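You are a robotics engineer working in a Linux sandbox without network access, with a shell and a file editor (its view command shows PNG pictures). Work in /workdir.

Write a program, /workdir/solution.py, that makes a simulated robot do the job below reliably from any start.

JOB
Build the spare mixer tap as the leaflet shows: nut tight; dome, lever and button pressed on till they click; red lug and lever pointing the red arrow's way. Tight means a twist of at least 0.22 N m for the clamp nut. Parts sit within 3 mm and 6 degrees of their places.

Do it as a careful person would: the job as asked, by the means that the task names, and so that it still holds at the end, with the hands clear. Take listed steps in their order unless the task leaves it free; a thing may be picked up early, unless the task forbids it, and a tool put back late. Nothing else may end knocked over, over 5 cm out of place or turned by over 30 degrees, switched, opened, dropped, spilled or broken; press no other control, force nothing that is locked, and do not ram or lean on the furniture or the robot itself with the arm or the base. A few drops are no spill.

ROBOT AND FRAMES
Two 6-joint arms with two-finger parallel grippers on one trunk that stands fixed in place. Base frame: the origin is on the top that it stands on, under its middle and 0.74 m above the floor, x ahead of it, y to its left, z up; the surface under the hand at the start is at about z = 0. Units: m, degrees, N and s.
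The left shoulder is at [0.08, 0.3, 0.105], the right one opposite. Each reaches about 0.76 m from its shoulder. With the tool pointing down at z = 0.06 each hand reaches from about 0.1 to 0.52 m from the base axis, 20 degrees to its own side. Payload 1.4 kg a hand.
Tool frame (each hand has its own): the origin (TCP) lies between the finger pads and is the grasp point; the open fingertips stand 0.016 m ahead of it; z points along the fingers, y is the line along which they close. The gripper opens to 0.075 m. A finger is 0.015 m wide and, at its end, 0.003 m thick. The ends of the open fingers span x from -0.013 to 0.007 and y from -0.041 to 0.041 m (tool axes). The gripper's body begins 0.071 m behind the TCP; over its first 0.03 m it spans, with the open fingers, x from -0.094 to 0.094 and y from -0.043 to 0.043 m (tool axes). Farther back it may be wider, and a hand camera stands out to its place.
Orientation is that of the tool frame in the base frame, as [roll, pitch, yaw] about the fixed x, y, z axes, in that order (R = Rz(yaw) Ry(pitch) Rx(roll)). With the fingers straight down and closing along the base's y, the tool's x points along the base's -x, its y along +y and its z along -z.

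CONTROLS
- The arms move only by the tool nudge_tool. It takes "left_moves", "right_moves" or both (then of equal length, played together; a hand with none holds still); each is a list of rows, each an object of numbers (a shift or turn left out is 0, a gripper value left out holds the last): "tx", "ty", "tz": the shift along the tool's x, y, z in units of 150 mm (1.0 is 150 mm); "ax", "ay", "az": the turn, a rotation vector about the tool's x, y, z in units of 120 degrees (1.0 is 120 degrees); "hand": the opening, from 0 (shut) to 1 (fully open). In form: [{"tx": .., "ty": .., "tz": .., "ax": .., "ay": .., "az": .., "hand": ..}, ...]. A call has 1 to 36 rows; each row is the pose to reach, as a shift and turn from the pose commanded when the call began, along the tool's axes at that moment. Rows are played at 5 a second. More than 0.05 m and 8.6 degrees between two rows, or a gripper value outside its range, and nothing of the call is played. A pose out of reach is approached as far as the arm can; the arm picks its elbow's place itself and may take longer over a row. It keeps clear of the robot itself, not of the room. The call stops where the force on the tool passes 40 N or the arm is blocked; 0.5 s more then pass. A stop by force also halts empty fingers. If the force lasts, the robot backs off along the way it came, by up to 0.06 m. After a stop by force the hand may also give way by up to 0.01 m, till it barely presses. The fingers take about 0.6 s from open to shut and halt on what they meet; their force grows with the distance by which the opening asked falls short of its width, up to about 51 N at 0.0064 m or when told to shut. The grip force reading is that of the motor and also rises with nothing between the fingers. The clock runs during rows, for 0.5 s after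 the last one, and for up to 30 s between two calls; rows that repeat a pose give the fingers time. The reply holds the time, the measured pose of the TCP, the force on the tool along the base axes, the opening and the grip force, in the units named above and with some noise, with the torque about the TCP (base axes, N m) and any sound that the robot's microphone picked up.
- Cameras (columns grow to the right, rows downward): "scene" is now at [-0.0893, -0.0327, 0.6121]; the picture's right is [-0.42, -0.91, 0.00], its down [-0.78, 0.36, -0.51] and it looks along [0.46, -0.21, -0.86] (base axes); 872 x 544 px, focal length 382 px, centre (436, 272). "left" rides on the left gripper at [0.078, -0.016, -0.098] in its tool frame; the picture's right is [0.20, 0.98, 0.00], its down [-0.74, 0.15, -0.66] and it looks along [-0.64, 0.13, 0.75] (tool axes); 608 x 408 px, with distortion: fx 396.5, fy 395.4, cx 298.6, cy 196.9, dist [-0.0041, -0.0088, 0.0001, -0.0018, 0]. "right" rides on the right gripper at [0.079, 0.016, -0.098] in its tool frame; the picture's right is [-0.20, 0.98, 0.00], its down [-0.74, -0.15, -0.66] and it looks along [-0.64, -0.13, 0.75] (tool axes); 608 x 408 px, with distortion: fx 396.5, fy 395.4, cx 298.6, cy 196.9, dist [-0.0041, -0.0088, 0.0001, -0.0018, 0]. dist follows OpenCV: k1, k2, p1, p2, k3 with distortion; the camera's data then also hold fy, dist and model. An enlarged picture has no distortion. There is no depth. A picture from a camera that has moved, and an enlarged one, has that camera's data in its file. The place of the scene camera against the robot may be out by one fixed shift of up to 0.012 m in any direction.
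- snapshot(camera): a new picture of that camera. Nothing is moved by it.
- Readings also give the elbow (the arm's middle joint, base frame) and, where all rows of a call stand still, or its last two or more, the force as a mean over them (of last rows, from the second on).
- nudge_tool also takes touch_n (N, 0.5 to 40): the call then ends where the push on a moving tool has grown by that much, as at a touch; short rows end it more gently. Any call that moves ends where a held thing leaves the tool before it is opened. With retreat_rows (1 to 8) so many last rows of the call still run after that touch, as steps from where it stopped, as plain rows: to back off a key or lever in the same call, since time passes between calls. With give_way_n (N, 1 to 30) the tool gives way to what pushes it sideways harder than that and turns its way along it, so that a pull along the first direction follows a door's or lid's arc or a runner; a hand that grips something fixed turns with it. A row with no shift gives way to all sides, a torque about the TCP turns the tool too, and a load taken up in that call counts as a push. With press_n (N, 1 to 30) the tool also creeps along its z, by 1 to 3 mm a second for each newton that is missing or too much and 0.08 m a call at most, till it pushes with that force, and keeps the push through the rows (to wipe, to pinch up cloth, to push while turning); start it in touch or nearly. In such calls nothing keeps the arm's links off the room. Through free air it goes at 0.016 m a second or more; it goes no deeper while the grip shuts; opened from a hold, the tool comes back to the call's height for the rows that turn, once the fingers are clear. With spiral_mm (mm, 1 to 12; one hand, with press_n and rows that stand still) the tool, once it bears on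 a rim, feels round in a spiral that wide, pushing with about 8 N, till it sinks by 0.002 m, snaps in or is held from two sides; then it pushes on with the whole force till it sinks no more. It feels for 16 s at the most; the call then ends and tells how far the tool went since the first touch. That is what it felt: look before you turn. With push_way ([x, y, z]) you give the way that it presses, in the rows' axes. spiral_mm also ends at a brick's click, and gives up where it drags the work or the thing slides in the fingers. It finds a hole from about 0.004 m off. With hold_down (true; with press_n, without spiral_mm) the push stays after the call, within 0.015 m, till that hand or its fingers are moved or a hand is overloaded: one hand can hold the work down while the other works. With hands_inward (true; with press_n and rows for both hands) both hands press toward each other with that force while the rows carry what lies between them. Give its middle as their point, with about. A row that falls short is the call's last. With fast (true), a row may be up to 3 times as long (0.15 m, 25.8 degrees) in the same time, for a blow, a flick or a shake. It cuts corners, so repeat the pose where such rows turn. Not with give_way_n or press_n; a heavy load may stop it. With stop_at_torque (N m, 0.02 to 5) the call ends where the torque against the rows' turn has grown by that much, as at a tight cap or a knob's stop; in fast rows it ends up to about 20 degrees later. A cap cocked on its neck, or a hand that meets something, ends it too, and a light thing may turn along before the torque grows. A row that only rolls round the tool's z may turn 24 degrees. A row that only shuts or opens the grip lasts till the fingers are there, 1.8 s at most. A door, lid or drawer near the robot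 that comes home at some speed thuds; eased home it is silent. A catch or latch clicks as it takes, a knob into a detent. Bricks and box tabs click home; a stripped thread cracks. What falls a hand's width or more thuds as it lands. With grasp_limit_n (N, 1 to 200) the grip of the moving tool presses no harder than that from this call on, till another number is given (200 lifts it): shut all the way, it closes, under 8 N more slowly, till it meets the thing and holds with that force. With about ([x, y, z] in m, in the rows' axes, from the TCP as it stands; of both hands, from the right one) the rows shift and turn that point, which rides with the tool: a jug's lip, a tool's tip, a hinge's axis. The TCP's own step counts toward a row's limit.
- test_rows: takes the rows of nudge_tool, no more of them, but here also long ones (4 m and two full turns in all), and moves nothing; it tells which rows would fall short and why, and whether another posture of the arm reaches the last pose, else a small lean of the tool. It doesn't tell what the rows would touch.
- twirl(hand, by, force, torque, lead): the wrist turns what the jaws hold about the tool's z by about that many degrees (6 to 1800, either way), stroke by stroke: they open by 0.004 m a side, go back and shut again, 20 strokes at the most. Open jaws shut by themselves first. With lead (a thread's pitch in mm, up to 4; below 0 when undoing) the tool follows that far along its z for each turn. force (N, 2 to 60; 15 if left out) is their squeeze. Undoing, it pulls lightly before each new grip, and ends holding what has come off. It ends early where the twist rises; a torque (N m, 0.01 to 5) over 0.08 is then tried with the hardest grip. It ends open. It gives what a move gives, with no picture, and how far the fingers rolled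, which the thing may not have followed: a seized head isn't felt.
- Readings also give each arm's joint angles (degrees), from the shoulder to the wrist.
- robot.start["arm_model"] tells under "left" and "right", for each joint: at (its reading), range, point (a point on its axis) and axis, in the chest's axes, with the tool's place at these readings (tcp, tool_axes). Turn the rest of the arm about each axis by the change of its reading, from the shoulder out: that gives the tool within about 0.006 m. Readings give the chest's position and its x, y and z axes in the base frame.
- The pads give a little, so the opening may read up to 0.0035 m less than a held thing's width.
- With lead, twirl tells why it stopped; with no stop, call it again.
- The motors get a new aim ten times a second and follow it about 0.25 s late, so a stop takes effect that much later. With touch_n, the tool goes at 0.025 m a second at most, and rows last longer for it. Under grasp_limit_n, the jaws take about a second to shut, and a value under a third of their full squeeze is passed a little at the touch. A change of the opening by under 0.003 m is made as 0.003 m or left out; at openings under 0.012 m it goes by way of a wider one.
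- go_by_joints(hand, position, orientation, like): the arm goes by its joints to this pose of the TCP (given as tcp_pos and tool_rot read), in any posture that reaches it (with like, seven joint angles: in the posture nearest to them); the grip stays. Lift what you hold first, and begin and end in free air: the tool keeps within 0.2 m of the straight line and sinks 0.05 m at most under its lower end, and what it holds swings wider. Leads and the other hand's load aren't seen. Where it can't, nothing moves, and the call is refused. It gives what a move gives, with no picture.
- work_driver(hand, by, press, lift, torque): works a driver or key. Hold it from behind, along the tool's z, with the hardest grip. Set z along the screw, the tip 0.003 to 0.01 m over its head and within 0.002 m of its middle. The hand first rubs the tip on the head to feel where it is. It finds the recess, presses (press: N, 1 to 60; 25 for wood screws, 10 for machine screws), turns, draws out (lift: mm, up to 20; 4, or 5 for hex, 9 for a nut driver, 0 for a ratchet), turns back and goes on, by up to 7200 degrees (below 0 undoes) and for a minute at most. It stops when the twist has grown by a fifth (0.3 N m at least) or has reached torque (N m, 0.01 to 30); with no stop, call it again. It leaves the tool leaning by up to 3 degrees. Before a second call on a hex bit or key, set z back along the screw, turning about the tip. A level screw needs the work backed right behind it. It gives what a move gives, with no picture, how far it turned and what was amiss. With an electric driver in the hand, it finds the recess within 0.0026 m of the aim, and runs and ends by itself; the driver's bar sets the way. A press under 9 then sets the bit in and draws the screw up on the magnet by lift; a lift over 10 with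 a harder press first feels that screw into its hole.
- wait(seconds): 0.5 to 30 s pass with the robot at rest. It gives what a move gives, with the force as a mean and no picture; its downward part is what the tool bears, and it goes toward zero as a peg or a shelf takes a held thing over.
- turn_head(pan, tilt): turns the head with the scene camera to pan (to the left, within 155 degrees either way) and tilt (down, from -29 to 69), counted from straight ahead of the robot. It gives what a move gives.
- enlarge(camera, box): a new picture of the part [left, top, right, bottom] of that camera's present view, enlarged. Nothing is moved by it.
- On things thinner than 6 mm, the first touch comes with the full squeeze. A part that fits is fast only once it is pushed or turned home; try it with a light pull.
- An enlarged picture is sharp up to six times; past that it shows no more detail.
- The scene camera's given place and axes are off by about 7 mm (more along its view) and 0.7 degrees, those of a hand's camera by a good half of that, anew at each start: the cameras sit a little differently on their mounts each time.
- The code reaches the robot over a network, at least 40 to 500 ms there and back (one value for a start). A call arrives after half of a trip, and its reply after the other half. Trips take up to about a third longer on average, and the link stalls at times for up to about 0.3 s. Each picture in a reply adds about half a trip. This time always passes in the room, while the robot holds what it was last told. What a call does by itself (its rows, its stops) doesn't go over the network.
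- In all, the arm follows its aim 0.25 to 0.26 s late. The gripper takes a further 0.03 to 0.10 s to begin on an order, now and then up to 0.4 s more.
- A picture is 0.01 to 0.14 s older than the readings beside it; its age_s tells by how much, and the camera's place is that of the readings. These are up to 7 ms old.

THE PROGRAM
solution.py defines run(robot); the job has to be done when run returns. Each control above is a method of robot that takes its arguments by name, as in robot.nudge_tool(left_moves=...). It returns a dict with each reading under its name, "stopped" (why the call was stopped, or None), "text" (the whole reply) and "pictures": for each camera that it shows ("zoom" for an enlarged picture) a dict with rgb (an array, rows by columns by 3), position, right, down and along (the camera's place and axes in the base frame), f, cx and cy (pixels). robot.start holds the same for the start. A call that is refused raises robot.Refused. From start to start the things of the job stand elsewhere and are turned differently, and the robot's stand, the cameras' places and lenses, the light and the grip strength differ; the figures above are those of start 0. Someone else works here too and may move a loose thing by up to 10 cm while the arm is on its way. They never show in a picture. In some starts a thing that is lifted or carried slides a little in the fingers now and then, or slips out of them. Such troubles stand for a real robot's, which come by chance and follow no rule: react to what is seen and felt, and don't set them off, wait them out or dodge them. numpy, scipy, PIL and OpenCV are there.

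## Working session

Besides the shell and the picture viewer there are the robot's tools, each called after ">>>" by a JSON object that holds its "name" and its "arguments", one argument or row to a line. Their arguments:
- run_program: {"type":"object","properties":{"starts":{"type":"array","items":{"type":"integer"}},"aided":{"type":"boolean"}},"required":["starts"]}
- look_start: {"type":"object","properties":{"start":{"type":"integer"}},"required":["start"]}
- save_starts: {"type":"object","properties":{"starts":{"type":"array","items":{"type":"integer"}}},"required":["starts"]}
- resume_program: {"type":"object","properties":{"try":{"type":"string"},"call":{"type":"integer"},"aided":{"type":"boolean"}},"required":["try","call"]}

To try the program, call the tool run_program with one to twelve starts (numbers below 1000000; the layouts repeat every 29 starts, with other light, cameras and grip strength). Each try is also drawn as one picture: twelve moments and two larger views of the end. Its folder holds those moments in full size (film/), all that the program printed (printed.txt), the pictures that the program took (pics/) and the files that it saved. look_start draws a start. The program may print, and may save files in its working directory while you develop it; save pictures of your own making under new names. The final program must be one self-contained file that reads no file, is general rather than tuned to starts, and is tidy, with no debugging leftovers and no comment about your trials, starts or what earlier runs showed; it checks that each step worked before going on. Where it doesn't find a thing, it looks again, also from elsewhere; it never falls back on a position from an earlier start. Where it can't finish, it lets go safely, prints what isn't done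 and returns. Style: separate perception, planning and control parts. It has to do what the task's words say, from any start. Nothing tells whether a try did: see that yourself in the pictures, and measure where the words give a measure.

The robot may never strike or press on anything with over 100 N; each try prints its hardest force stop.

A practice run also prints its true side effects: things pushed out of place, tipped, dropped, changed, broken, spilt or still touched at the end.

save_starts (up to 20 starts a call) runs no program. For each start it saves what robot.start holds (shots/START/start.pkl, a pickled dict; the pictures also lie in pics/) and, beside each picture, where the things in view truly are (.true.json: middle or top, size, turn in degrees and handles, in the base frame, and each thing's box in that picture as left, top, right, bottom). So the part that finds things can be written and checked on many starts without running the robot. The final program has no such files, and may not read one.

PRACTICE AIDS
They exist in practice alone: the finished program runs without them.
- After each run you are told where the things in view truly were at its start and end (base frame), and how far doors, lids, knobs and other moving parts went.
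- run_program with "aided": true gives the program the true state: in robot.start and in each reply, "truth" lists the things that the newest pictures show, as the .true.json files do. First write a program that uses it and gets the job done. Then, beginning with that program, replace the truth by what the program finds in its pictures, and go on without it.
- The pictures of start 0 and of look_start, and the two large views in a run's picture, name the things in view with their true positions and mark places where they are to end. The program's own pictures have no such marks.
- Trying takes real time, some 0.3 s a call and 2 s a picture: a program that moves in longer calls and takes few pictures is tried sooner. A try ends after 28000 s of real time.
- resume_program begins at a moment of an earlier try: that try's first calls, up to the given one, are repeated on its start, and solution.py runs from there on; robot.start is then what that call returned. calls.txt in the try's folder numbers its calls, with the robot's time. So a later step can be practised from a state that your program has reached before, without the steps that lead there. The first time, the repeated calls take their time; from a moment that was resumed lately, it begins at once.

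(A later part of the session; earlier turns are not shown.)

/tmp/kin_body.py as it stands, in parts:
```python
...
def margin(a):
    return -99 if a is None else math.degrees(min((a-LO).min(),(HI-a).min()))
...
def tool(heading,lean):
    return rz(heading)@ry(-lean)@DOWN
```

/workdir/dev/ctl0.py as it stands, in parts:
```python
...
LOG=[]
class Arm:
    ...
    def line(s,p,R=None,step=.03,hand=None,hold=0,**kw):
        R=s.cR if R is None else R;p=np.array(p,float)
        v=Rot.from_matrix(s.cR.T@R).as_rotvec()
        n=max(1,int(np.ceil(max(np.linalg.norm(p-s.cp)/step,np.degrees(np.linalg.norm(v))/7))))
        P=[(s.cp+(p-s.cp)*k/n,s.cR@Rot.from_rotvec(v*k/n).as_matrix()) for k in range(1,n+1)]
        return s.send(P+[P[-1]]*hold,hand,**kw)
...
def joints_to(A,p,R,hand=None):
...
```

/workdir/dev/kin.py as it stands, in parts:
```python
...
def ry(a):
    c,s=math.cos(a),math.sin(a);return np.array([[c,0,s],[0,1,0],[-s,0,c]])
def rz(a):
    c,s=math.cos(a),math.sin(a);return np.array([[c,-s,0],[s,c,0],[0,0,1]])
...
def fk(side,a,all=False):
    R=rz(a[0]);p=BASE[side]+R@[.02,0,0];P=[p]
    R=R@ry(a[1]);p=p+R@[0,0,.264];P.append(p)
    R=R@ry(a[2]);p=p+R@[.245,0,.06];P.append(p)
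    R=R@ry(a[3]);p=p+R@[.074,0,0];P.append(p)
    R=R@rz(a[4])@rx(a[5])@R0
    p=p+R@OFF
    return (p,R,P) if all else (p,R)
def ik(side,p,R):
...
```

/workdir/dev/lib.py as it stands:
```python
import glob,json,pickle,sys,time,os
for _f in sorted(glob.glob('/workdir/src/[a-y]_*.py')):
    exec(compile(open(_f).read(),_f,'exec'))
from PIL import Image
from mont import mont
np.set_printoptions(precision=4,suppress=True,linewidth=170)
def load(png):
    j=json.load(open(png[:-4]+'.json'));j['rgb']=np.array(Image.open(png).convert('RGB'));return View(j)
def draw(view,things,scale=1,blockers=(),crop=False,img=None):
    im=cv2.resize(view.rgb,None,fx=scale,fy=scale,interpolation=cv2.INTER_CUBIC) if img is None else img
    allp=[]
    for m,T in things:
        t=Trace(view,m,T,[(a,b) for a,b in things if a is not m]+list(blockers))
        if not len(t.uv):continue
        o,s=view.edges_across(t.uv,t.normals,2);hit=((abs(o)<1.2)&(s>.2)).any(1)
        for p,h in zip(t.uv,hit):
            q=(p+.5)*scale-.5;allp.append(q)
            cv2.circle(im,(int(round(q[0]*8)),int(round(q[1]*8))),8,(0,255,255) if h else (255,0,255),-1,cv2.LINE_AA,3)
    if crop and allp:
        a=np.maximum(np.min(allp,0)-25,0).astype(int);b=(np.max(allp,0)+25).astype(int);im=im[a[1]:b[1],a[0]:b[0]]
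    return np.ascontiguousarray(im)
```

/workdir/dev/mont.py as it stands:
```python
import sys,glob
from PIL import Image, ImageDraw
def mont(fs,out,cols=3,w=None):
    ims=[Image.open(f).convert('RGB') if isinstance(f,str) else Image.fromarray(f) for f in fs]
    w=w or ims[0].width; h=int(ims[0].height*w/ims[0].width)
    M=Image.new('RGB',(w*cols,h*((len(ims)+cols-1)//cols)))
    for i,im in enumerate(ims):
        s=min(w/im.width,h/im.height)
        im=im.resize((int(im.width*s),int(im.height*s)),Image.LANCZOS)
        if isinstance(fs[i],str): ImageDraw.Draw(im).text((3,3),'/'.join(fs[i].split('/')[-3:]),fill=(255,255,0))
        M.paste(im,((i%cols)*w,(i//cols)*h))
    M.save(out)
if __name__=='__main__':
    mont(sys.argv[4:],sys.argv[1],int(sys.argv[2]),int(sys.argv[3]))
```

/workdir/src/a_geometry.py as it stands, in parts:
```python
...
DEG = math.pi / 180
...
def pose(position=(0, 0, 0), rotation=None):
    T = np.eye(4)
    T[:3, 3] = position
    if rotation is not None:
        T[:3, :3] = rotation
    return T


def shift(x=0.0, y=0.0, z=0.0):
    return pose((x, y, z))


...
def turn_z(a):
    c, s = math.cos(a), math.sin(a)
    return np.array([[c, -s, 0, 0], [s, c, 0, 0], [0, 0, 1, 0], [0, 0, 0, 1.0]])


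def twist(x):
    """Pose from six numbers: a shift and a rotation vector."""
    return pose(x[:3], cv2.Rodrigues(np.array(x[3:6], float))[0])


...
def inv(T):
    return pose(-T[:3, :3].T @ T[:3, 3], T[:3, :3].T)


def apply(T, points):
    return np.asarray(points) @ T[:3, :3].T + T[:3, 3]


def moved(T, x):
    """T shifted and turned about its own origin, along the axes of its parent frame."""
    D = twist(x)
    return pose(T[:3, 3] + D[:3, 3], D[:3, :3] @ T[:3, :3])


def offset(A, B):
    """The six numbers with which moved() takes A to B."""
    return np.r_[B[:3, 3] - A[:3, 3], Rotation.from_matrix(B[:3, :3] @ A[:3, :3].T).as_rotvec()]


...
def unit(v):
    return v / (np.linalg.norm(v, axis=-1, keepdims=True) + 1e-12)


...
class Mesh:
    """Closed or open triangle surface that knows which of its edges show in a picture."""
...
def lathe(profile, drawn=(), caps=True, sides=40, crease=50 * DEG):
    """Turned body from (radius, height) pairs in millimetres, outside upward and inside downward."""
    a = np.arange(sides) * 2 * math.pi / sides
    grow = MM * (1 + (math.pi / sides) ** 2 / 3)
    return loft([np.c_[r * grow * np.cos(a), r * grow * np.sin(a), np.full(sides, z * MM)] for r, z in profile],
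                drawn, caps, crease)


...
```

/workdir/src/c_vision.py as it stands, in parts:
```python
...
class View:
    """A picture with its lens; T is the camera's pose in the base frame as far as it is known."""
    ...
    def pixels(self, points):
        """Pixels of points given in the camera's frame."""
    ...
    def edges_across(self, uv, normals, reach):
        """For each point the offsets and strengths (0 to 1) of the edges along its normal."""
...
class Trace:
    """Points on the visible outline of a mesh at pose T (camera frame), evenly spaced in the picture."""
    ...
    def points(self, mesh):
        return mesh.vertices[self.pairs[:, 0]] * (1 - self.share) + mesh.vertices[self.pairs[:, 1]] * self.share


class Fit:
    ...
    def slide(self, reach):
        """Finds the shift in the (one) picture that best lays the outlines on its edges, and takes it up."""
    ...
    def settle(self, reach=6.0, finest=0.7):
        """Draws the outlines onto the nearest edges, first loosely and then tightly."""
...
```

View /tmp/a.png

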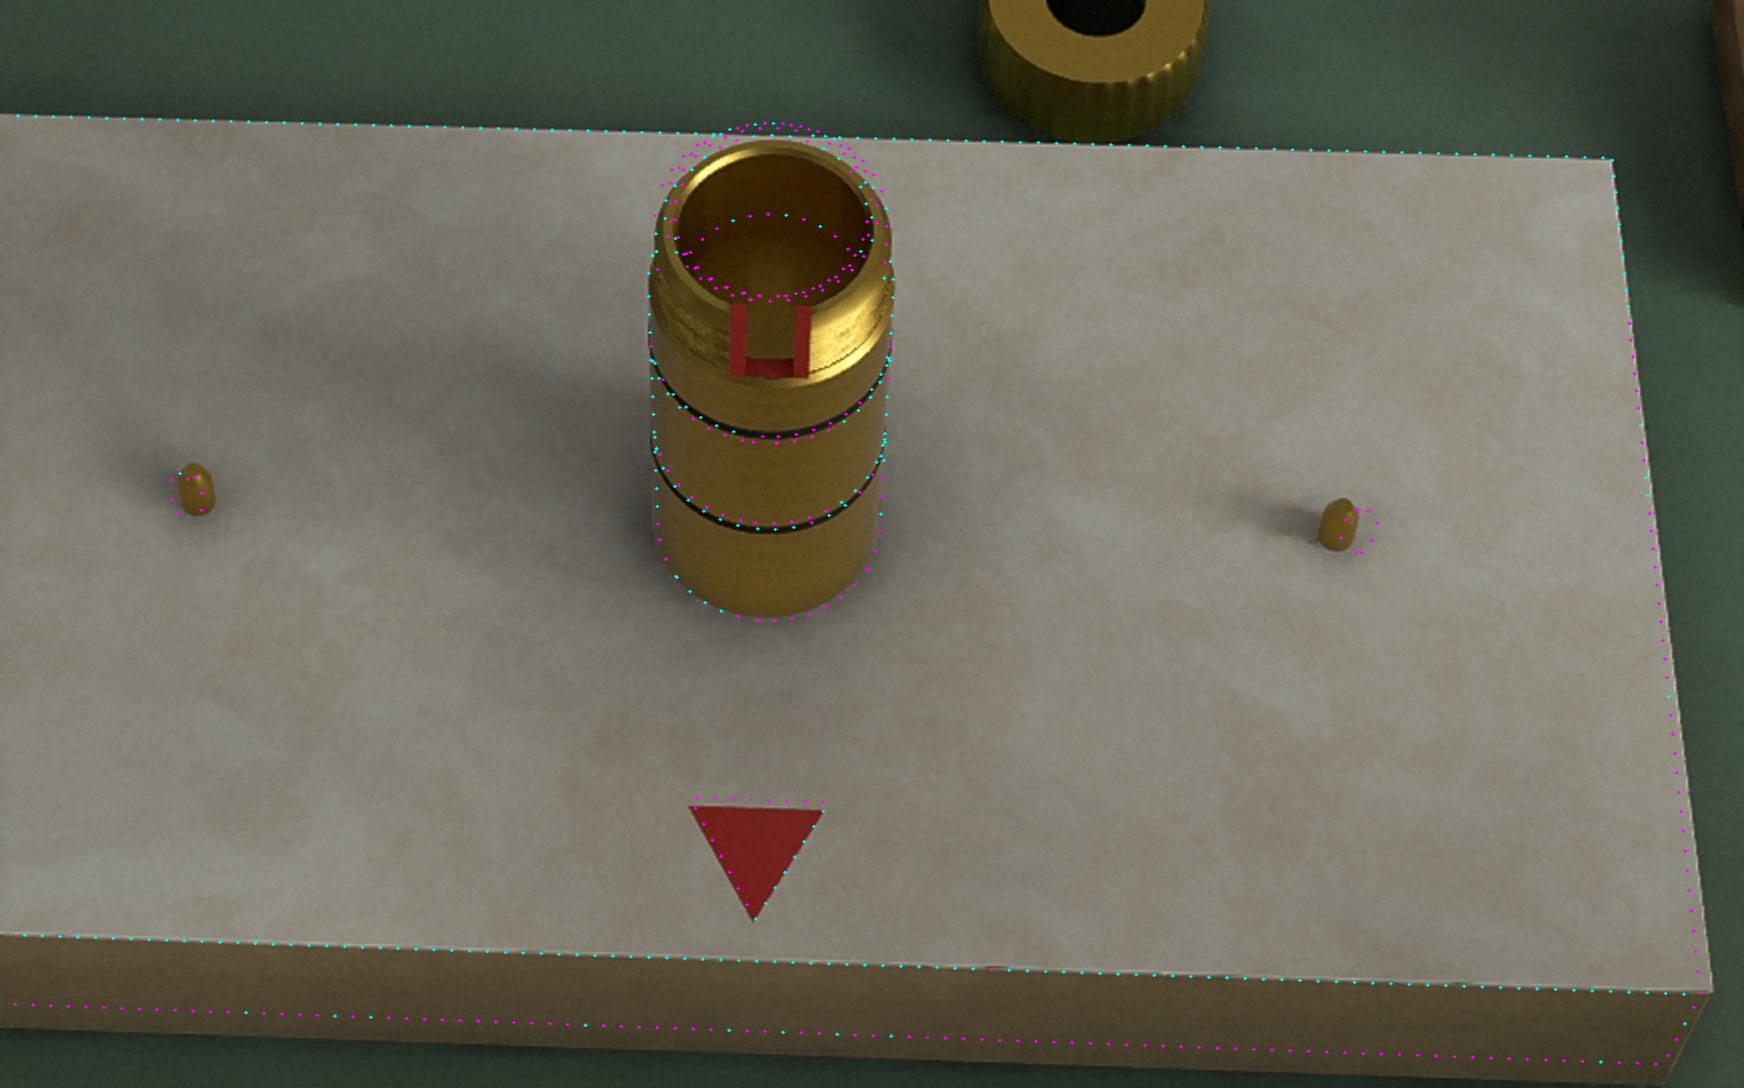

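```bash
cd /workdir/dev; cat >> lib.py <<'EOF'
def bundle(items,build,p0,ps,widths=(4,3,2,1.4,1,.7,.7),pose_s=[.01]*3+[.05]*3,verbose=True,count=500):
    """items: list of dict(view,T,blockers); fits the shape parameters and every pose"""
    p=np.array(p0,float);p0=p.copy();ps=np.array(ps,float);n=len(p)
    for w in widths:
        m=build(p);ms=[build(p+np.eye(n)[i]*1e-2) if ps[i]>0 else m for i in range(n)]
        D=[]
        for it in items:
            v,T=it['view'],it['T'];t=Trace(v,m,T,it.get('blockers',()),count)
            if len(t.uv)<10: D.append(None);continue
            P=t.points(m)
            Jp=np.stack([((v.pixels(apply(moved(T,s),P))-t.uv)*t.normals).sum(1)/1e-5 for s in np.eye(6)*1e-5],1)
            Js=np.stack([((v.pixels(apply(T,t.points(mm)))-t.uv)*t.normals).sum(1)/1e-2 for mm in ms],1)
            o,s=v.edges_across(t.uv,t.normals,int(3*w+2));D.append([Jp,Js,o,s,np.zeros(6)])
        dp=np.zeros(n);Pp=np.diag(np.maximum(ps,1e-6)**-2.)
        for k in range(6):
            sig=max(.6,w*(1-.08*k));H=Pp.copy();g=-Pp@(p+dp-p0);keep=[]
            for d,it in zip(D,items):
                if d is None:keep.append(None);continue
                Jp,Js,o,s,dx=d;miss=o-(Jp@dx+Js@dp)[:,None];od=s*np.exp(-.5*(miss/sig)**2);tr=od/(od.sum(1,keepdims=True)+.12)
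                W=tr.sum(1)/sig**2/4;r=(tr*miss).sum(1)/sig**2/4
                PP=np.diag(np.array(it.get('s',pose_s))**-2.)
                A=np.linalg.inv(Jp.T@(Jp*W[:,None])+PP);Bm=Jp.T@(Js*W[:,None]);gp=Jp.T@r-PP@dx
                H+=Js.T@(Js*W[:,None])-Bm.T@A@Bm;g+=Js.T@r-Bm.T@A@gp;keep.append((A,Bm,gp))
                it['support']=float(((abs(miss)<1.2)&(s>.2)).any(1).mean())
            st=np.linalg.solve(H,g);dp+=st
            for d,kp in zip(D,keep):
                if d is not None:d[4]+=kp[0]@(kp[2]-kp[1]@st)
        p+=dp
        for d,it in zip(D,items):
            if d is not None:it['T']=moved(it['T'],d[4])
    if verbose:print('p',p.round(2),'\n sd',np.sqrt(np.diag(np.linalg.inv(H))).round(2),'\n support',np.round([it.get('support',0) for it in items],2))
    return p
def tool_of(r,side): return pose(r[side+'_tcp_pos'],Rotation.from_euler('xyz',r[side+'_tool_rot'],degrees=True).as_matrix())
def things(r):
    t=r['truth'];return t['things'] if isinstance(t,dict) else t
EOF
cat > board1.py <<'EOF'
from lib import *
def body(p):
    h,ro,rt,ri,z1,z2,zs,pin,ax0,ax1,aw,top,ow,rtop,pr,ph=p
    m=box(-80,80,-150,150,0,h)
    m=m+lathe([(ro,h),(ro,z1-ow),(ro,z1+ow),(ro,z2-ow),(ro,z2+ow),(ro,zs),(rt,zs+2),(rt,top-2),(rtop,top),(ri+.7,top),(ri,top-1),(ri,104)],drawn=(1,2,3,4,10))
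    for s in(-1,1): m=m+lathe([(pr,h),(pr,h+ph-3),(1,h+ph)],sides=12).at(shift(0,s*pin*MM,0))
    m=m+Mesh(np.array([(ax0,-aw,h+.1),(ax1,0,h+.1),(ax0,aw,h+.1)])*MM,[(0,1,2)],[(0,1),(1,2),(0,2)])
    return m
p0=np.array([38,18.6,17.3,14.5,70,96,110,97,53,73,11.2,127,.8,16,2.8,11])
if __name__=='__main__':
  v=load('../runs/003_start8/pics/007_zoom.png')
  B=pose((.269,.002,0))@turn_z(math.pi)
  m=body(p0)
  f=Fit(lambda x:[(v,m,moved(inv(v.T)@B,x))],[.01]*3+[.007]*3).slide(60).settle(10)
  it=[dict(view=v,T=moved(inv(v.T)@B,f.x),s=[.005]*3+[.002]*3)]
  p=bundle(it,body,p0,[3,1,1,1,3,3,2,3,3,3,1,.01,.3,1,.5,2],widths=(8,6,4,3,2,1.4,1,.7))
  print(offset(inv(v.T)@B,it[0]['T']))
  Image.fromarray(draw(v,[(body(p),it[0]['T'])],1)).save('/tmp/a.png')
EOF
time python3 board1.py
```

```text
p [ 37.79  18.85  16.99  14.98  67.07  96.52 110.52  96.23  53.58  73.44  11.08 127.     1.13  15.56   2.73  11.02] 
 sd [0.11 0.06 0.22 0.06 0.24 0.22 1.15 0.15 0.16 0.43 0.25 0.01 0.11 0.09 0.13 0.45] 
 support [0.89]
[ 0.0077 -0.0069 -0.0064  0.0203  0.0148  0.0015]
real	0m1.376s
user	0m2.244s
sys	0m0.055s
```

View /tmp/a.png

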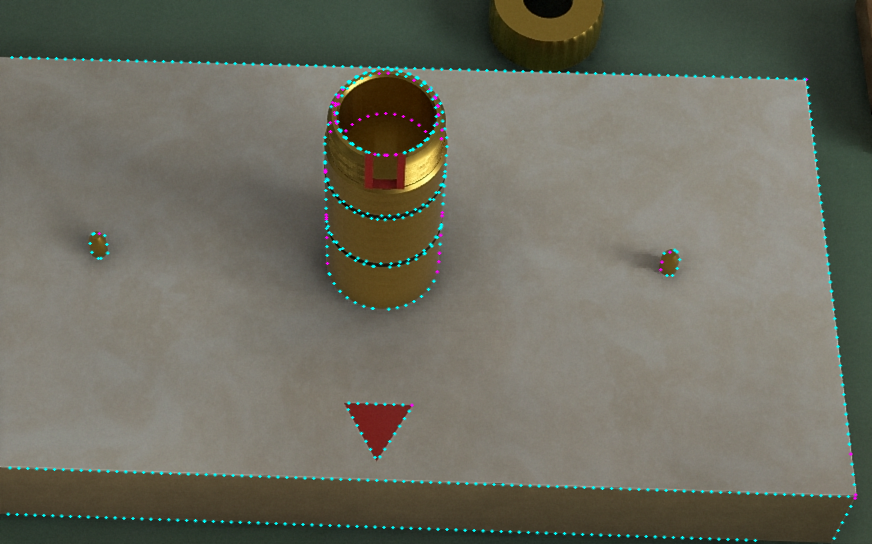

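```bash
cd /workdir/dev; cat > board2.py <<'EOF'
from board1 import *
p0=np.array([37.8,18.8,17,15,67,96.5,110.5,96.2,53.6,73.4,11.1,127,1.,15.6,2.7,11])
m=body(p0)
ALL={}
for st in (8,11,19):
    L=pickle.load(open(f'../runs/005_start{st}/log.pkl','rb'))
    b=[t for t in things(L[0]['r']) if t['name']=='mixer tap body'][0]
    B=pose(b['centre'][:2]+[0])@turn_z((b['yaw']-90)*DEG)
    items=[]
    for e in L[1:]:
        v=View(e['pic']);T0=inv(v.T)@B
        best=None
        for roll in (-.06,0,.06):
            f=Fit(lambda x:[(v,m,twist(x)@T0)],[.008]*3+[.04]*3,start=[0,0,0,0,0,roll]).slide(45).settle(10)
            if best is None or f.support>best.support:best=f
        f=best
        items.append(dict(view=v,T=twist(f.x)@T0,e=e,B=B,sup=f.support))
    print(st,np.round([i['sup'] for i in items],2))
    ALL[st]=items
good=[i for s in ALL for i in ALL[s] if i['sup']>.45]
p=bundle(good,body,p0,[3,1,1,1,3,3,2,3,3,3,1,1,.3,1,.5,2],widths=(2,1.4,1,.7,.7))
for s in ALL:
    for i in ALL[s]: i['view']._slopes=None
pickle.dump(ALL,open('/tmp/board_all.pkl','wb'))
mont([draw(i['view'],[(body(p),i['T'])]) for i in good[::len(good)//6][:6]],'/tmp/a.png',3,500)
EOF
time python3 board2.py
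```

```text
8 [0.84 0.83 0.83 0.84 0.88 0.79 0.76 0.86 0.81 0.85 0.78 0.82 0.77 0.88 0.81 0.77 0.8  0.79 0.84 0.86 0.85 0.81 0.78 0.64 0.74 0.86 0.73 0.73 0.77 0.8  0.89 0.74 0.81
 0.8  0.91 0.81]
11 [0.79 0.77 0.85 0.83 0.84 0.81 0.83 0.82 0.78 0.79 0.87 0.82 0.85 0.77 0.7  0.8  0.76 0.84 0.75 0.86 0.78 0.77 0.74 0.63 0.83 0.69 0.8  0.79 0.73 0.8  0.82 0.78 0.78
 0.72 0.68 0.72]
19 [0.83 0.73 0.83 0.86 0.83 0.83 0.76 0.83 0.78 0.77 0.86 0.84 0.9  0.9  0.76 0.79 0.92 0.87 0.86 0.86 0.85 0.8  0.87 0.82 0.87 0.79 0.86 0.85 0.85 0.82 0.84 0.8  0.82
 0.85 0.82 0.86]
p [ 36.6   18.66  17.87  13.84  65.06  94.09 108.11  95.78  53.81  73.69  10.83 122.29   1.55  14.17   2.69  10.53] 
 sd [0.06 0.01 0.02 0.02 0.07 0.07 0.27 0.04 0.04 0.13 0.07 0.07 0.02 0.02 0.03 0.09] 
 support [0.78 0.86 0.85 0.89 0.93 0.84 0.85 0.88 0.81 0.89 0.89 0.88 0.77 0.92 0.89 0.85 0.8  0.87 0.85 0.87 0.87 0.78 0.77 0.72 0.75 0.84 0.7  0.81 0.81 0.76 0.89 0.83 0.81
 0.78 0.91 0.81 0.8  0.76 0.88 0.86 0.86 0.85 0.87 0.86 0.77 0.82 0.92 0.84 0.86 0.77 0.72 0.85 0.77 0.82 0.74 0.89 0.8  0.85 0.72 0.65 0.85 0.71 0.77 0.81 0.77 0.86
 0.81 0.74 0.81 0.74 0.65 0.75 0.84 0.75 0.84 0.88 0.85 0.89 0.82 0.8  0.75 0.78 0.89 0.88 0.93 0.94 0.8  0.79 0.89 0.93 0.9  0.93 0.92 0.78 0.92 0.86 0.92 0.92 0.89
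 0.91 0.92 0.9  0.87 0.83 0.86 0.85 0.9  0.85]
real	0m16.469s
user	0m25.870s
sys	0m1.820s
```

View /tmp/a.png

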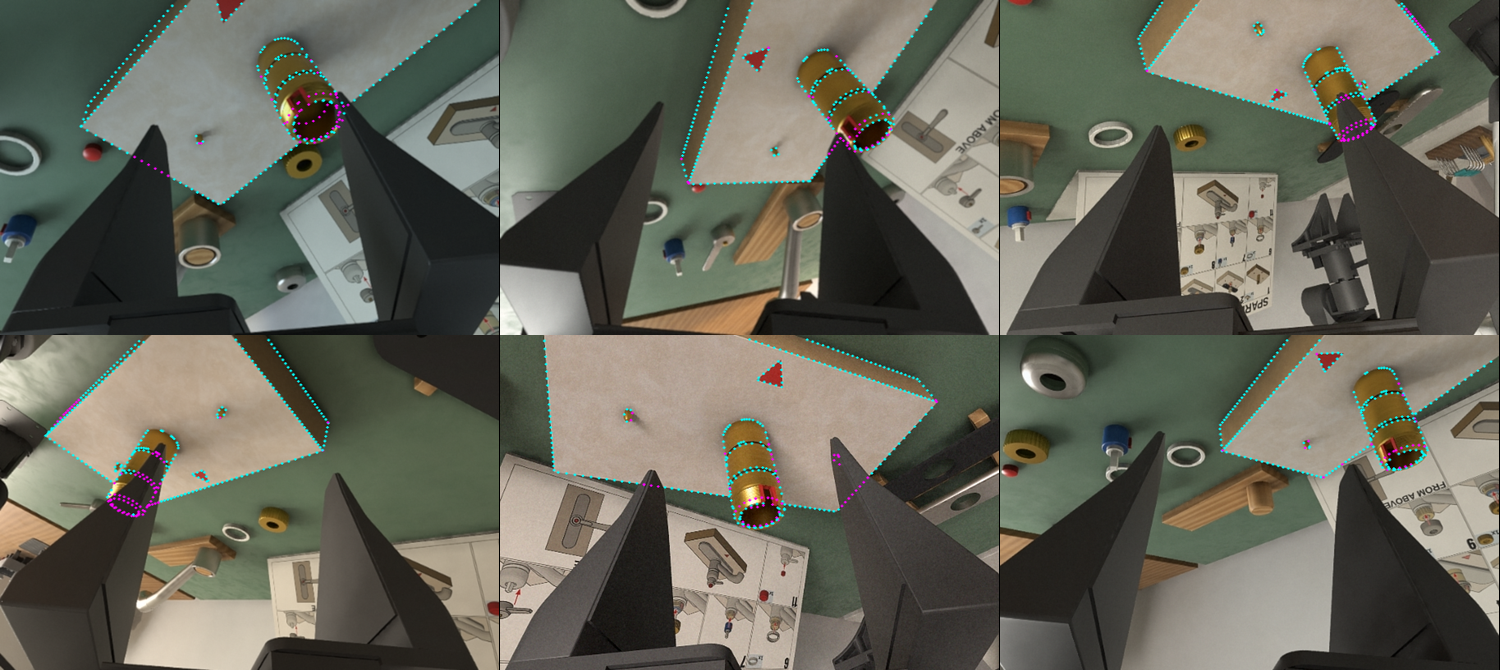

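```bash
cd /workdir/dev; cat > errm.py <<'EOF'
from lib import *
import kin
from scipy.optimize import least_squares
ALL=pickle.load(open('/tmp/board_all.pkl','rb'))
def fkT(side,a):
    p,R=kin.fk(side,a);return pose(p,R)
def grav(side,a):
    p,R,P=kin.fk(side,a,True)
    ms=[(1.0,(P[0]+P[1])/2),(1.0,(P[1]+P[2])/2),(.4,(P[2]+P[3])/2),(.4,P[3]),(.8,p+R@[-.04,0,-.1])]
    n=kin.rz(a[0])@[0,1,0];ax=[UP,n,n,n,kin.rz(a[0])@kin.ry(a[1]+a[2]+a[3])@UP,R[:,2]]
    pts=[P[0],P[0],P[1],P[2],P[3],P[3]];first=[0,0,1,2,3,4]
    return np.array([sum(np.cross(c-pts[j],[0,0,-9.81*m])@ax[j] for m,c in ms[first[j]:]) for j in range(6)])
for st,items in ALL.items():
  for side in ('right','left'):
    I=[i for i in items if i['e']['side']==side]
    Tr=[tool_of(i['e']['r'],side) for i in I]
    X=inv(Tr[0])@I[0]['view'].told
    Q=[kin.ik(side,T[:3,3],T[:3,:3]) for T in Tr]
    G=[grav(side,a) for a in Q]
    D=[np.zeros(6)]+[np.sign(Q[k]-Q[k-1]) for k in range(1,len(Q))]
    C=[i['B']@inv(i['T']) for i in I]
    E=np.array([offset(T,c@inv(X)) for T,c in zip(Tr,C)])
    print(st,side,'raw mean mm',(E[:,:3].mean(0)*1e3).round(1),'sd',(E[:,:3].std(0)*1e3).round(1),'deg',(E[:,3:].mean(0)/DEG).round(1),(E[:,3:].std(0)/DEG).round(1))
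    def res(x,use):
        out=[]
        for a,g,d,c in zip(Q,G,D,C):
            Tm=fkT(side,a+x[:6]+use[0]*x[6:12]*g+use[1]*x[12:18]*d)@twist(x[18:24])@X
            Bp=I[0]['B']
            ct=moved(Bp,[x[24],x[25],0,0,0,x[26]])@inv(Bp)@c
            e=offset(Tm@inv(X),ct@inv(X));out.append(np.r_[e[:3]/.0007,e[3:]/.003])
        pr=x/np.r_[[.04]*6,[.02]*6,[.01]*6,[.003]*3,[.005]*3,.0004,.0004,.005]
        return np.r_[np.ravel(out),pr]
    for use in ((0,0),(1,0),(1,1)):
        s=least_squares(res,np.zeros(27),args=(use,),loss='soft_l1');x=s.x;r=res(x,use)[:-27].reshape(-1,6)
        print('   ',use,'rms',(r[:,:3].std(0)*.7).round(1),(r[:,3:].std(0)*.003/DEG).round(2),'off',(x[:6]/DEG).round(1),'k',(x[7:12]/DEG).round(2) if use[0] else '','bl',(x[12:18]/DEG).round(2) if use[1] else '','cam',(x[18:21]*1e3).round(1),(x[21:24]/DEG).round(1))
EOF
python3 errm.py
```

```text
8 right raw mean mm [-0.8  3.4 -1.2] sd [1.3 2.3 1. ] deg [ 0.6 -0.7  2. ] [0.2 0.5 0.1]
    (0, 0) rms [0.7 0.4 0.8] [0.11 0.15 0.15] off [ 0.3 -0.6  1.9 -2.1  0.6 -2. ] k  bl  cam [-2.6 -0.6 -3.8] [ 0.1 -0.1 -0. ]
    (1, 0) rms [0.6 0.3 0.6] [0.1  0.13 0.15] off [ 0.4 -0.9  1.6 -2.   0.6 -2.1] k [ 0.06 -0.    0.58  1.36  0.06] bl  cam [-2.6 -0.7 -2.1] [ 0.1 -0.1 -0. ]
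    (1, 1) rms [0.4 0.3 0.6] [0.1  0.09 0.11] off [ 0.3 -1.   1.8 -2.4  0.6 -2. ] k [0.07 0.02 0.68 0.56 0.02] bl [-0.12 -0.03 -0.01  0.04 -0.13 -0.05] cam [-2.7 -0.6 -3.7] [ 0.2 -0.1 -0. ]
8 left raw mean mm [-3.8 -1.8 -2.5] sd [1.1 1.4 0.8] deg [ 1.1 -2.  -0.4] [0.3 0.2 0.2]
    (0, 0) rms [0.5 0.5 1. ] [0.13 0.11 0.15] off [-1.2 -0.1  1.7 -2.3  1.7  1. ] k  bl  cam [ 2.7 -3.4 -5.5] [-0.2  0.4  0. ]
    (1, 0) rms [0.5 0.4 0.8] [0.14 0.08 0.15] off [-1.2 -0.4  3.3 -2.2  1.7  1. ] k [ 0.06 -0.31  0.33  0.88 -0.05] bl  cam [ 2.6 -3.4 -4.4] [-0.2  0.4  0. ]
    (1, 1) rms [0.3 0.3 0.8] [0.13 0.07 0.1 ] off [-1.2 -0.5  3.9 -2.4  1.6  1.1] k [ 0.08 -0.42  0.45  0.42 -0.14] bl [-0.11 -0.06 -0.03 -0.   -0.07 -0.03] cam [ 2.5 -3.2 -4.7] [-0.2  0.5  0. ]
11 right raw mean mm [-7.1 11.9  1.1] sd [4.1 3.  1.8] deg [ 2.3 -2.7  0.2] [0.4 0.6 0.1]
    (0, 0) rms [0.7 0.4 1.3] [0.24 0.15 0.18] off [ 3.3 -0.1  1.6 -4.6 -1.1 -0.2] k  bl  cam [-2.1 -2.7 -5.2] [ 0.5 -0.1  0. ]
    (1, 0) rms [0.9 0.4 1.1] [0.21 0.17 0.18] off [ 3.2 -1.5  0.8 -4.9 -1.3  0.2] k [ 0.16  0.36 -0.05 -0.34 -0.04] bl  cam [-2.2 -2.6 -7.2] [0.4 0.  0. ]
    (1, 1) rms [0.9 0.6 1. ] [0.21 0.12 0.14] off [ 3.1 -1.8  1.  -5.3 -1.4  0.3] k [ 0.2   0.36  0.32 -0.52 -0.12] bl [-0.11 -0.15 -0.1   0.05 -0.07 -0.1 ] cam [-1.9 -2.6 -8. ] [0.3 0.  0. ]
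11 left raw mean mm [ 0.7 12.4 -5.4] sd [3.6 4.1 1.7] deg [ 3.9 -0.6  2.6] [0.5 1.1 0.3]
    (0, 0) rms [0.6 0.9 0.7] [0.11 0.16 0.1 ] off [ 0.8  0.7  0.3  1.9  2.9 -1.6] k  bl  cam [ 3.5 -4.6  0.3] [-0.6  0.2 -0. ]
    (1, 0) rms [0.5 0.8 0.7] [0.12 0.12 0.09] off [ 0.9  0.8 -0.2  2.   2.8 -1.5] k [-0.01  0.03  0.55  0.86 -0.01] bl  cam [ 3.6 -4.4  1.4] [-0.6  0.3 -0. ]
    (1, 1) rms [0.6 0.7 0.6] [0.12 0.11 0.08] off [ 0.9  0.7 -0.4  1.9  2.8 -1.6] k [0.   0.08 0.58 0.75 0.02] bl [-0.06 -0.04 -0.03  0.01 -0.03 -0.02] cam [ 3.8 -4.5  1. ] [-0.6  0.3 -0. ]
19 right raw mean mm [ 0.6  2.2 -2. ] sd [1.5 2.4 0.8] deg [-0.6 -2.2 -2.1] [1.  0.5 0.2]
    (0, 0) rms [0.4 0.3 0.7] [0.13 0.08 0.11] off [ 1.2 -0.4  1.3 -1.8 -3.1  2.1] k  bl  cam [ 0.3  0.9 -0.8] [-0.1  0.   0. ]
    (1, 0) rms [0.3 0.3 0.5] [0.08 0.07 0.11] off [ 1.3 -0.8  0.2 -1.6 -3.1  2.2] k [0.06 0.18 0.32 1.01 0.06] bl  cam [0.3 0.9 0.4] [-0.2  0.   0. ]
    (1, 1) rms [0.3 0.3 0.5] [0.08 0.07 0.1 ] off [ 1.3 -0.9  0.6 -1.8 -3.1  2.2] k [0.07 0.13 0.32 1.08 0.09] bl [-0.05 -0.05 -0.01  0.01 -0.02 -0.01] cam [ 0.3  0.9 -0.2] [-0.2 -0.   0. ]
19 left raw mean mm [ -7.6 -23.1  -0.4] sd [5.1 3.3 3. ] deg [-2.7 -4.1 -3.6] [0.3 1.4 0.1]
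    (0, 0) rms [0.5 0.5 1.1] [0.13 0.11 0.1 ] off [-0.5 -0.6  1.7 -6.2 -0.3  4. ] k  bl  cam [-6.9 -5.5  1.3] [-0.3  0.1  0.1]
    (1, 0) rms [0.6 0.7 0.8] [0.13 0.18 0.1 ] off [-1.2 -2.   2.8 -6.5 -0.2  3.8] k [ 0.15 -0.01  0.    0.33  0.05] bl  cam [-6.7 -5.5 -0.7] [-0.2  0.2  0. ]
    (1, 1) rms [0.7 0.6 0.8] [0.13 0.18 0.1 ] off [-1.3 -2.1  2.8 -6.6 -0.2  3.8] k [ 0.14 -0.    0.23  0.    0.04] bl [ 0.03 -0.03 -0.08 -0.02 -0.05 -0.02] cam [-6.8 -5.6 -0.4] [-0.2  0.1  0. ]
```

```bash
cd /workdir/dev
cat > mkcal.py <<'EOF'
exec(open('errm.py').read().split("for st,items")[0])
out={}
for st,items in ALL.items():
  for side in ('right','left'):
    I=[i for i in items if i['e']['side']==side]
    Tr=[tool_of(i['e']['r'],side) for i in I]
    X=inv(Tr[0])@I[0]['view'].told
    Q=[kin.ik(side,T[:3,3],T[:3,:3]) for T in Tr]
    C=[i['B']@inv(i['T']) for i in I]
    def res(x):
        o=[]
        for a,c in zip(Q,C):
            e=offset(fkT(side,a+x[:6])@twist(x[6:12]),c@inv(X));o.append(np.r_[e[:3]/.0007,e[3:]/.003])
        return np.r_[np.ravel(o),x/np.r_[[.04]*6,[.003]*3,[.005]*3]]
    x=least_squares(res,np.zeros(12),loss='soft_l1').x
    out[st,side]=(x[:6].round(5).tolist(),(twist(x[6:12])@X).round(5).tolist())
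open('cal.txt','w').write('CAL='+repr(out)+'\n')
EOF
python3 mkcal.py
cat ../src/a_geometry.py > /tmp/pre.py; sed 's/^def rx/def rx/' /tmp/kin_body.py >> /tmp/pre.py; cat ctl0.py cal.txt >> /tmp/pre.py; cat >> /tmp/pre.py <<'EOF'
def go_true(A,st,T,line=False,hand=None):
    a=ik(A.side,T[:3,3],T[:3,:3])-CAL[st,A.side][0];p,R=fk(A.side,a)
    if line:A.line(p,R,hand=hand)
    else:joints_to(A,p,R,hand)
def true_tool(A,st):
    p,R=A.pose();return pose(*fk(A.side,ik(A.side,p,R)+CAL[st,A.side][0]))
def zoom_at(robot,A,st,target,size,tag):
    C=true_tool(A,st)@np.array(CAL[st,A.side][1]);c=apply(inv(C),target);pic=robot.start['pictures'][A.side]
    u,v=pic['f']*c[0]/c[2]+pic['cx'],pic['f']*c[1]/c[2]+pic['cy'];h=min(200,max(34,pic['f']*size/c[2]/2));w=h*1.49
    u=min(max(u,w),608-w);v=min(max(v,h),408-h)
    s=robot.enlarge(camera=A.side,box=[int(u-w),int(v-h),int(u+w),int(v+h)])
    LOG.append(dict(tag=tag,pic=s['pictures']['zoom'],C=C,side=A.side,r=A.r))
def look_pose(st,side,target,heading,lean,dist,row):
    R=tool(heading*DEG,lean*DEG);X=np.array(CAL[st,side][1])
    d=unit(np.array([0,row,1.]))*dist
    return pose(np.array(target)-R@apply(X,d),R)
EOF
cp /tmp/pre.py pre.py; cat pre.py > ../solution.py; cat >> ../solution.py <<'EOF'
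def run(robot):
    st=8;rad=math.radians
    R=Arm(robot,'right');L=Arm(robot,'left')
    for A in (R,L): joints_to(A,A.cp-[.1,0,-.07],tool(0,rad(20)))
    def view(A,target,size,heading,lean,dist,row,tag):
        T=look_pose(st,A.side,target,heading,lean,dist,row)
        U=T.copy();U[2,3]=max(U[2,3],.19);U[:3,:3]=tool(rad(heading),rad(max(lean,20)))
        m=min(margin(ik(A.side,X[:3,3],X[:3,:3])) for X in (T,U))
        print(tag,T[:3,3].round(3),round(m))
        if m<3:return
        go_true(A,st,U);go_true(A,st,T,True);zoom_at(robot,A,st,target,size,tag);go_true(A,st,U,True)
    view(R,[.269,.002,.11],.055,55,35,.15,-.15,'post')
    view(R,[.269,.002,.11],.055,25,15,.15,-.15,'post')
    view(R,[.269,.002,.08],.11,55,35,.22,-.15,'post')
    view(R,[.269,.002,.11],.055,85,5,.15,-.3,'post')
    view(R,[.4,-.06,.009],.05,40,32,.17,-.2,'nut')
    view(R,[.4,-.06,.009],.05,40,0,.17,-.3,'nut')
    view(R,[.605,-.237,.013],.06,10,32,.17,-.2,'dome')
    view(R,[.605,-.237,.013],.06,10,20,.2,-.35,'dome')
    view(R,[.131,.029,.004],.05,75,32,.17,-.2,'ring')
    view(R,[.131,.029,.004],.05,75,0,.17,-.3,'ring')
    view(R,[.219,-.194,.005],.03,40,32,.17,-.2,'button')
    view(R,[.219,-.194,.005],.03,40,0,.16,-.3,'button')
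    view(R,[.214,-.335,.026],.065,-60,25,.17,-.2,'cart')
    view(R,[.214,-.335,.026],.065,50,20,.17,-.25,'cart')
    view(R,[.282,-.337,.017],.07,25,25,.2,-.25,'lever')
    view(R,[.282,-.337,.017],.07,-60,10,.2,-.3,'lever')
    view(R,[.378,-.304,.077],.17,0,30,.24,-.2,'spout')
    view(R,[.378,-.304,.077],.17,-50,10,.26,-.3,'spout')
    view(R,[.378,-.304,.077],.17,50,10,.26,-.3,'spout')
    view(L,[.257,.345,.02],.2,0,10,.22,-.25,'plates')
    view(L,[.257,.345,.02],.2,60,15,.25,-.25,'plates')
    view(L,[.257,.39,.02],.08,60,30,.2,-.25,'plates')
    # gripper views
    go_true(R,st,pose((.3,-.08,.2),tool(rad(0),rad(30))))
    T=look_pose(st,'left',[.28,-.08,.25],-62,45,.3,-.25);print(margin(ik('left',T[:3,3],T[:3,:3])),T[:3,3]);go_true(L,st,T)
    for h,l,ro,hand in ((0,30,0,1),(0,30,0,0),(60,30,0,1),(100,70,0,1),(30,70,90,1),(30,70,-90,1)):
        T=pose((.3,-.08,.2),tool(rad(h),rad(l))@rz(rad(ro)));print(margin(ik('right',T[:3,3],T[:3,:3])))
        go_true(R,st,T,hand=hand);R.line(R.cp,hold=3)
        zoom_at(robot,L,st,apply(T,[0,0,-.06]),.24,'grip');LOG[-1]['other']=true_tool(R,st);LOG[-1]['r2']=R.r
        if h==0:
            s=robot.snapshot(camera='right');LOG.append(dict(tag='own',pic=s['pictures']['right'],side='right',r=R.r))
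    pickle.dump(LOG,open('log.pkl','wb'))
EOF
```

```text
(no output)
```

>>> {"name": "run_program", "arguments": {
  "starts": [8]
}}

```text
start 8: the program ran to its end; ended at 112 s after 90 calls; force stops 0; side effects: none; picture: runs/006_start8/film.png
truly, at the start (base frame, m): mixer tap body middle [0.269, 0.002, 0.064], turned -90.0 degrees; deck gasket middle [0.254, 0.299, 0.016], turned -4.0 degrees; deck plate middle [0.261, 0.39, 0.02], turned -4.0 degrees; bearing ring middle [0.164, -0.242, 0.004], turned -78.0 degrees; swivel spout middle [0.378, -0.304, 0.077], turned 0.0 degrees; bearing ring middle [0.131, 0.029, 0.004], turned 117.0 degrees; tap cartridge middle [0.214, -0.335, 0.026], turned -75.0 degrees; clamp nut middle [0.4, -0.06, 0.009], turned 10.0 degrees; dome cover middle [0.605, -0.237, 0.013], turned -48.0 degrees; steel lever middle [0.282, -0.337, 0.017], turned -15.0 degrees; lever button middle [0.219, -0.194, 0.005], turned -28.0 degrees; spout stand middle [0.378, -0.298, 0.029], turned -90.0 degrees; plate rest middle [0.257, 0.345, 0.007], turned -94.0 degrees; leaflet middle [0.554, 0.07, 0.133], turned -90.0 degrees
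truly, at the end (base frame, m): mixer tap body middle [0.269, 0.002, 0.064], turned -90.0 degrees; deck gasket middle [0.254, 0.299, 0.016], turned -4.0 degrees; deck plate middle [0.261, 0.39, 0.02], turned -4.0 degrees; swivel spout middle [0.378, -0.304, 0.077], turned 0.0 degrees; bearing ring middle [0.131, 0.029, 0.004], turned 117.0 degrees; tap cartridge middle [0.214, -0.335, 0.026], turned -75.0 degrees; clamp nut middle [0.4, -0.06, 0.009], turned 10.0 degrees; dome cover middle [0.605, -0.237, 0.013], turned -48.0 degrees; steel lever middle [0.282, -0.337, 0.017], turned -15.0 degrees; lever button middle [0.219, -0.194, 0.005], turned -28.0 degrees; spout stand middle [0.378, -0.298, 0.029], turned -90.0 degrees; leaflet middle [0.554, 0.07, 0.133], turned -90.0 degrees; plate rest middle [0.257, 0.345, 0.007], turned -94.0 degrees
post [ 0.259 -0.011  0.128] 37
post [ 0.261 -0.002  0.133] 13
post [ 0.216 -0.059  0.125] 34
post [0.274 0.014 0.146] 3
nut [ 0.377 -0.078  0.044] 32
nut [ 0.407 -0.057  0.062] 7
dome [ 0.576 -0.241  0.048] 11
dome [ 0.58  -0.242  0.092] -99
ring [0.122 0.001 0.039] 32
ring [0.135 0.036 0.057] 17
button [ 0.196 -0.212  0.04 ] 17
button [ 0.229 -0.189  0.048] 13
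cart [ 0.202 -0.313  0.064] -1
cart [ 0.204 -0.348  0.072] -4
lever [ 0.241 -0.353  0.08 ] 9
lever [ 0.273 -0.32   0.095] 6
spout [ 0.29  -0.295  0.148] 24
spout [ 0.349 -0.26   0.204] -2
spout [ 0.34  -0.34   0.204] -1
plates [0.223 0.346 0.11 ] 9
plates [0.228 0.291 0.129] -1
plates [0.231 0.351 0.082] 9
14.631296421424796 [0.20165765 0.05384336 0.32968438]
17.507566307298003
17.507566307298003
25.834012513381406
19.145365260537602
24.786274110950696
29.89151831714636
```

```bash
cd /workdir/dev; python3 - <<'EOF'
from lib import *
L=pickle.load(open(sorted(glob.glob('../runs/*/log.pkl'))[-1],'rb'))
print([(i,e['tag']) for i,e in enumerate(L)])
mont([e['pic']['rgb'] for e in L[:12]],'/tmp/a.png',3,608)
mont([e['pic']['rgb'] for e in L[12:] if e['tag'] not in('grip','own')],'/tmp/b.png',3,608)
mont([e['pic']['rgb'] for e in L if e['tag'] in('grip','own')],'/tmp/c.png',3,608)
EOF
```

```text
[(0, 'post'), (1, 'post'), (2, 'post'), (3, 'post'), (4, 'nut'), (5, 'nut'), (6, 'dome'), (7, 'ring'), (8, 'ring'), (9, 'button'), (10, 'button'), (11, 'lever'), (12, 'lever'), (13, 'spout'), (14, 'plates'), (15, 'plates'), (16, 'grip'), (17, 'own'), (18, 'grip'), (19, 'own'), (20, 'grip'), (21, 'grip'), (22, 'grip'), (23, 'grip')]
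```

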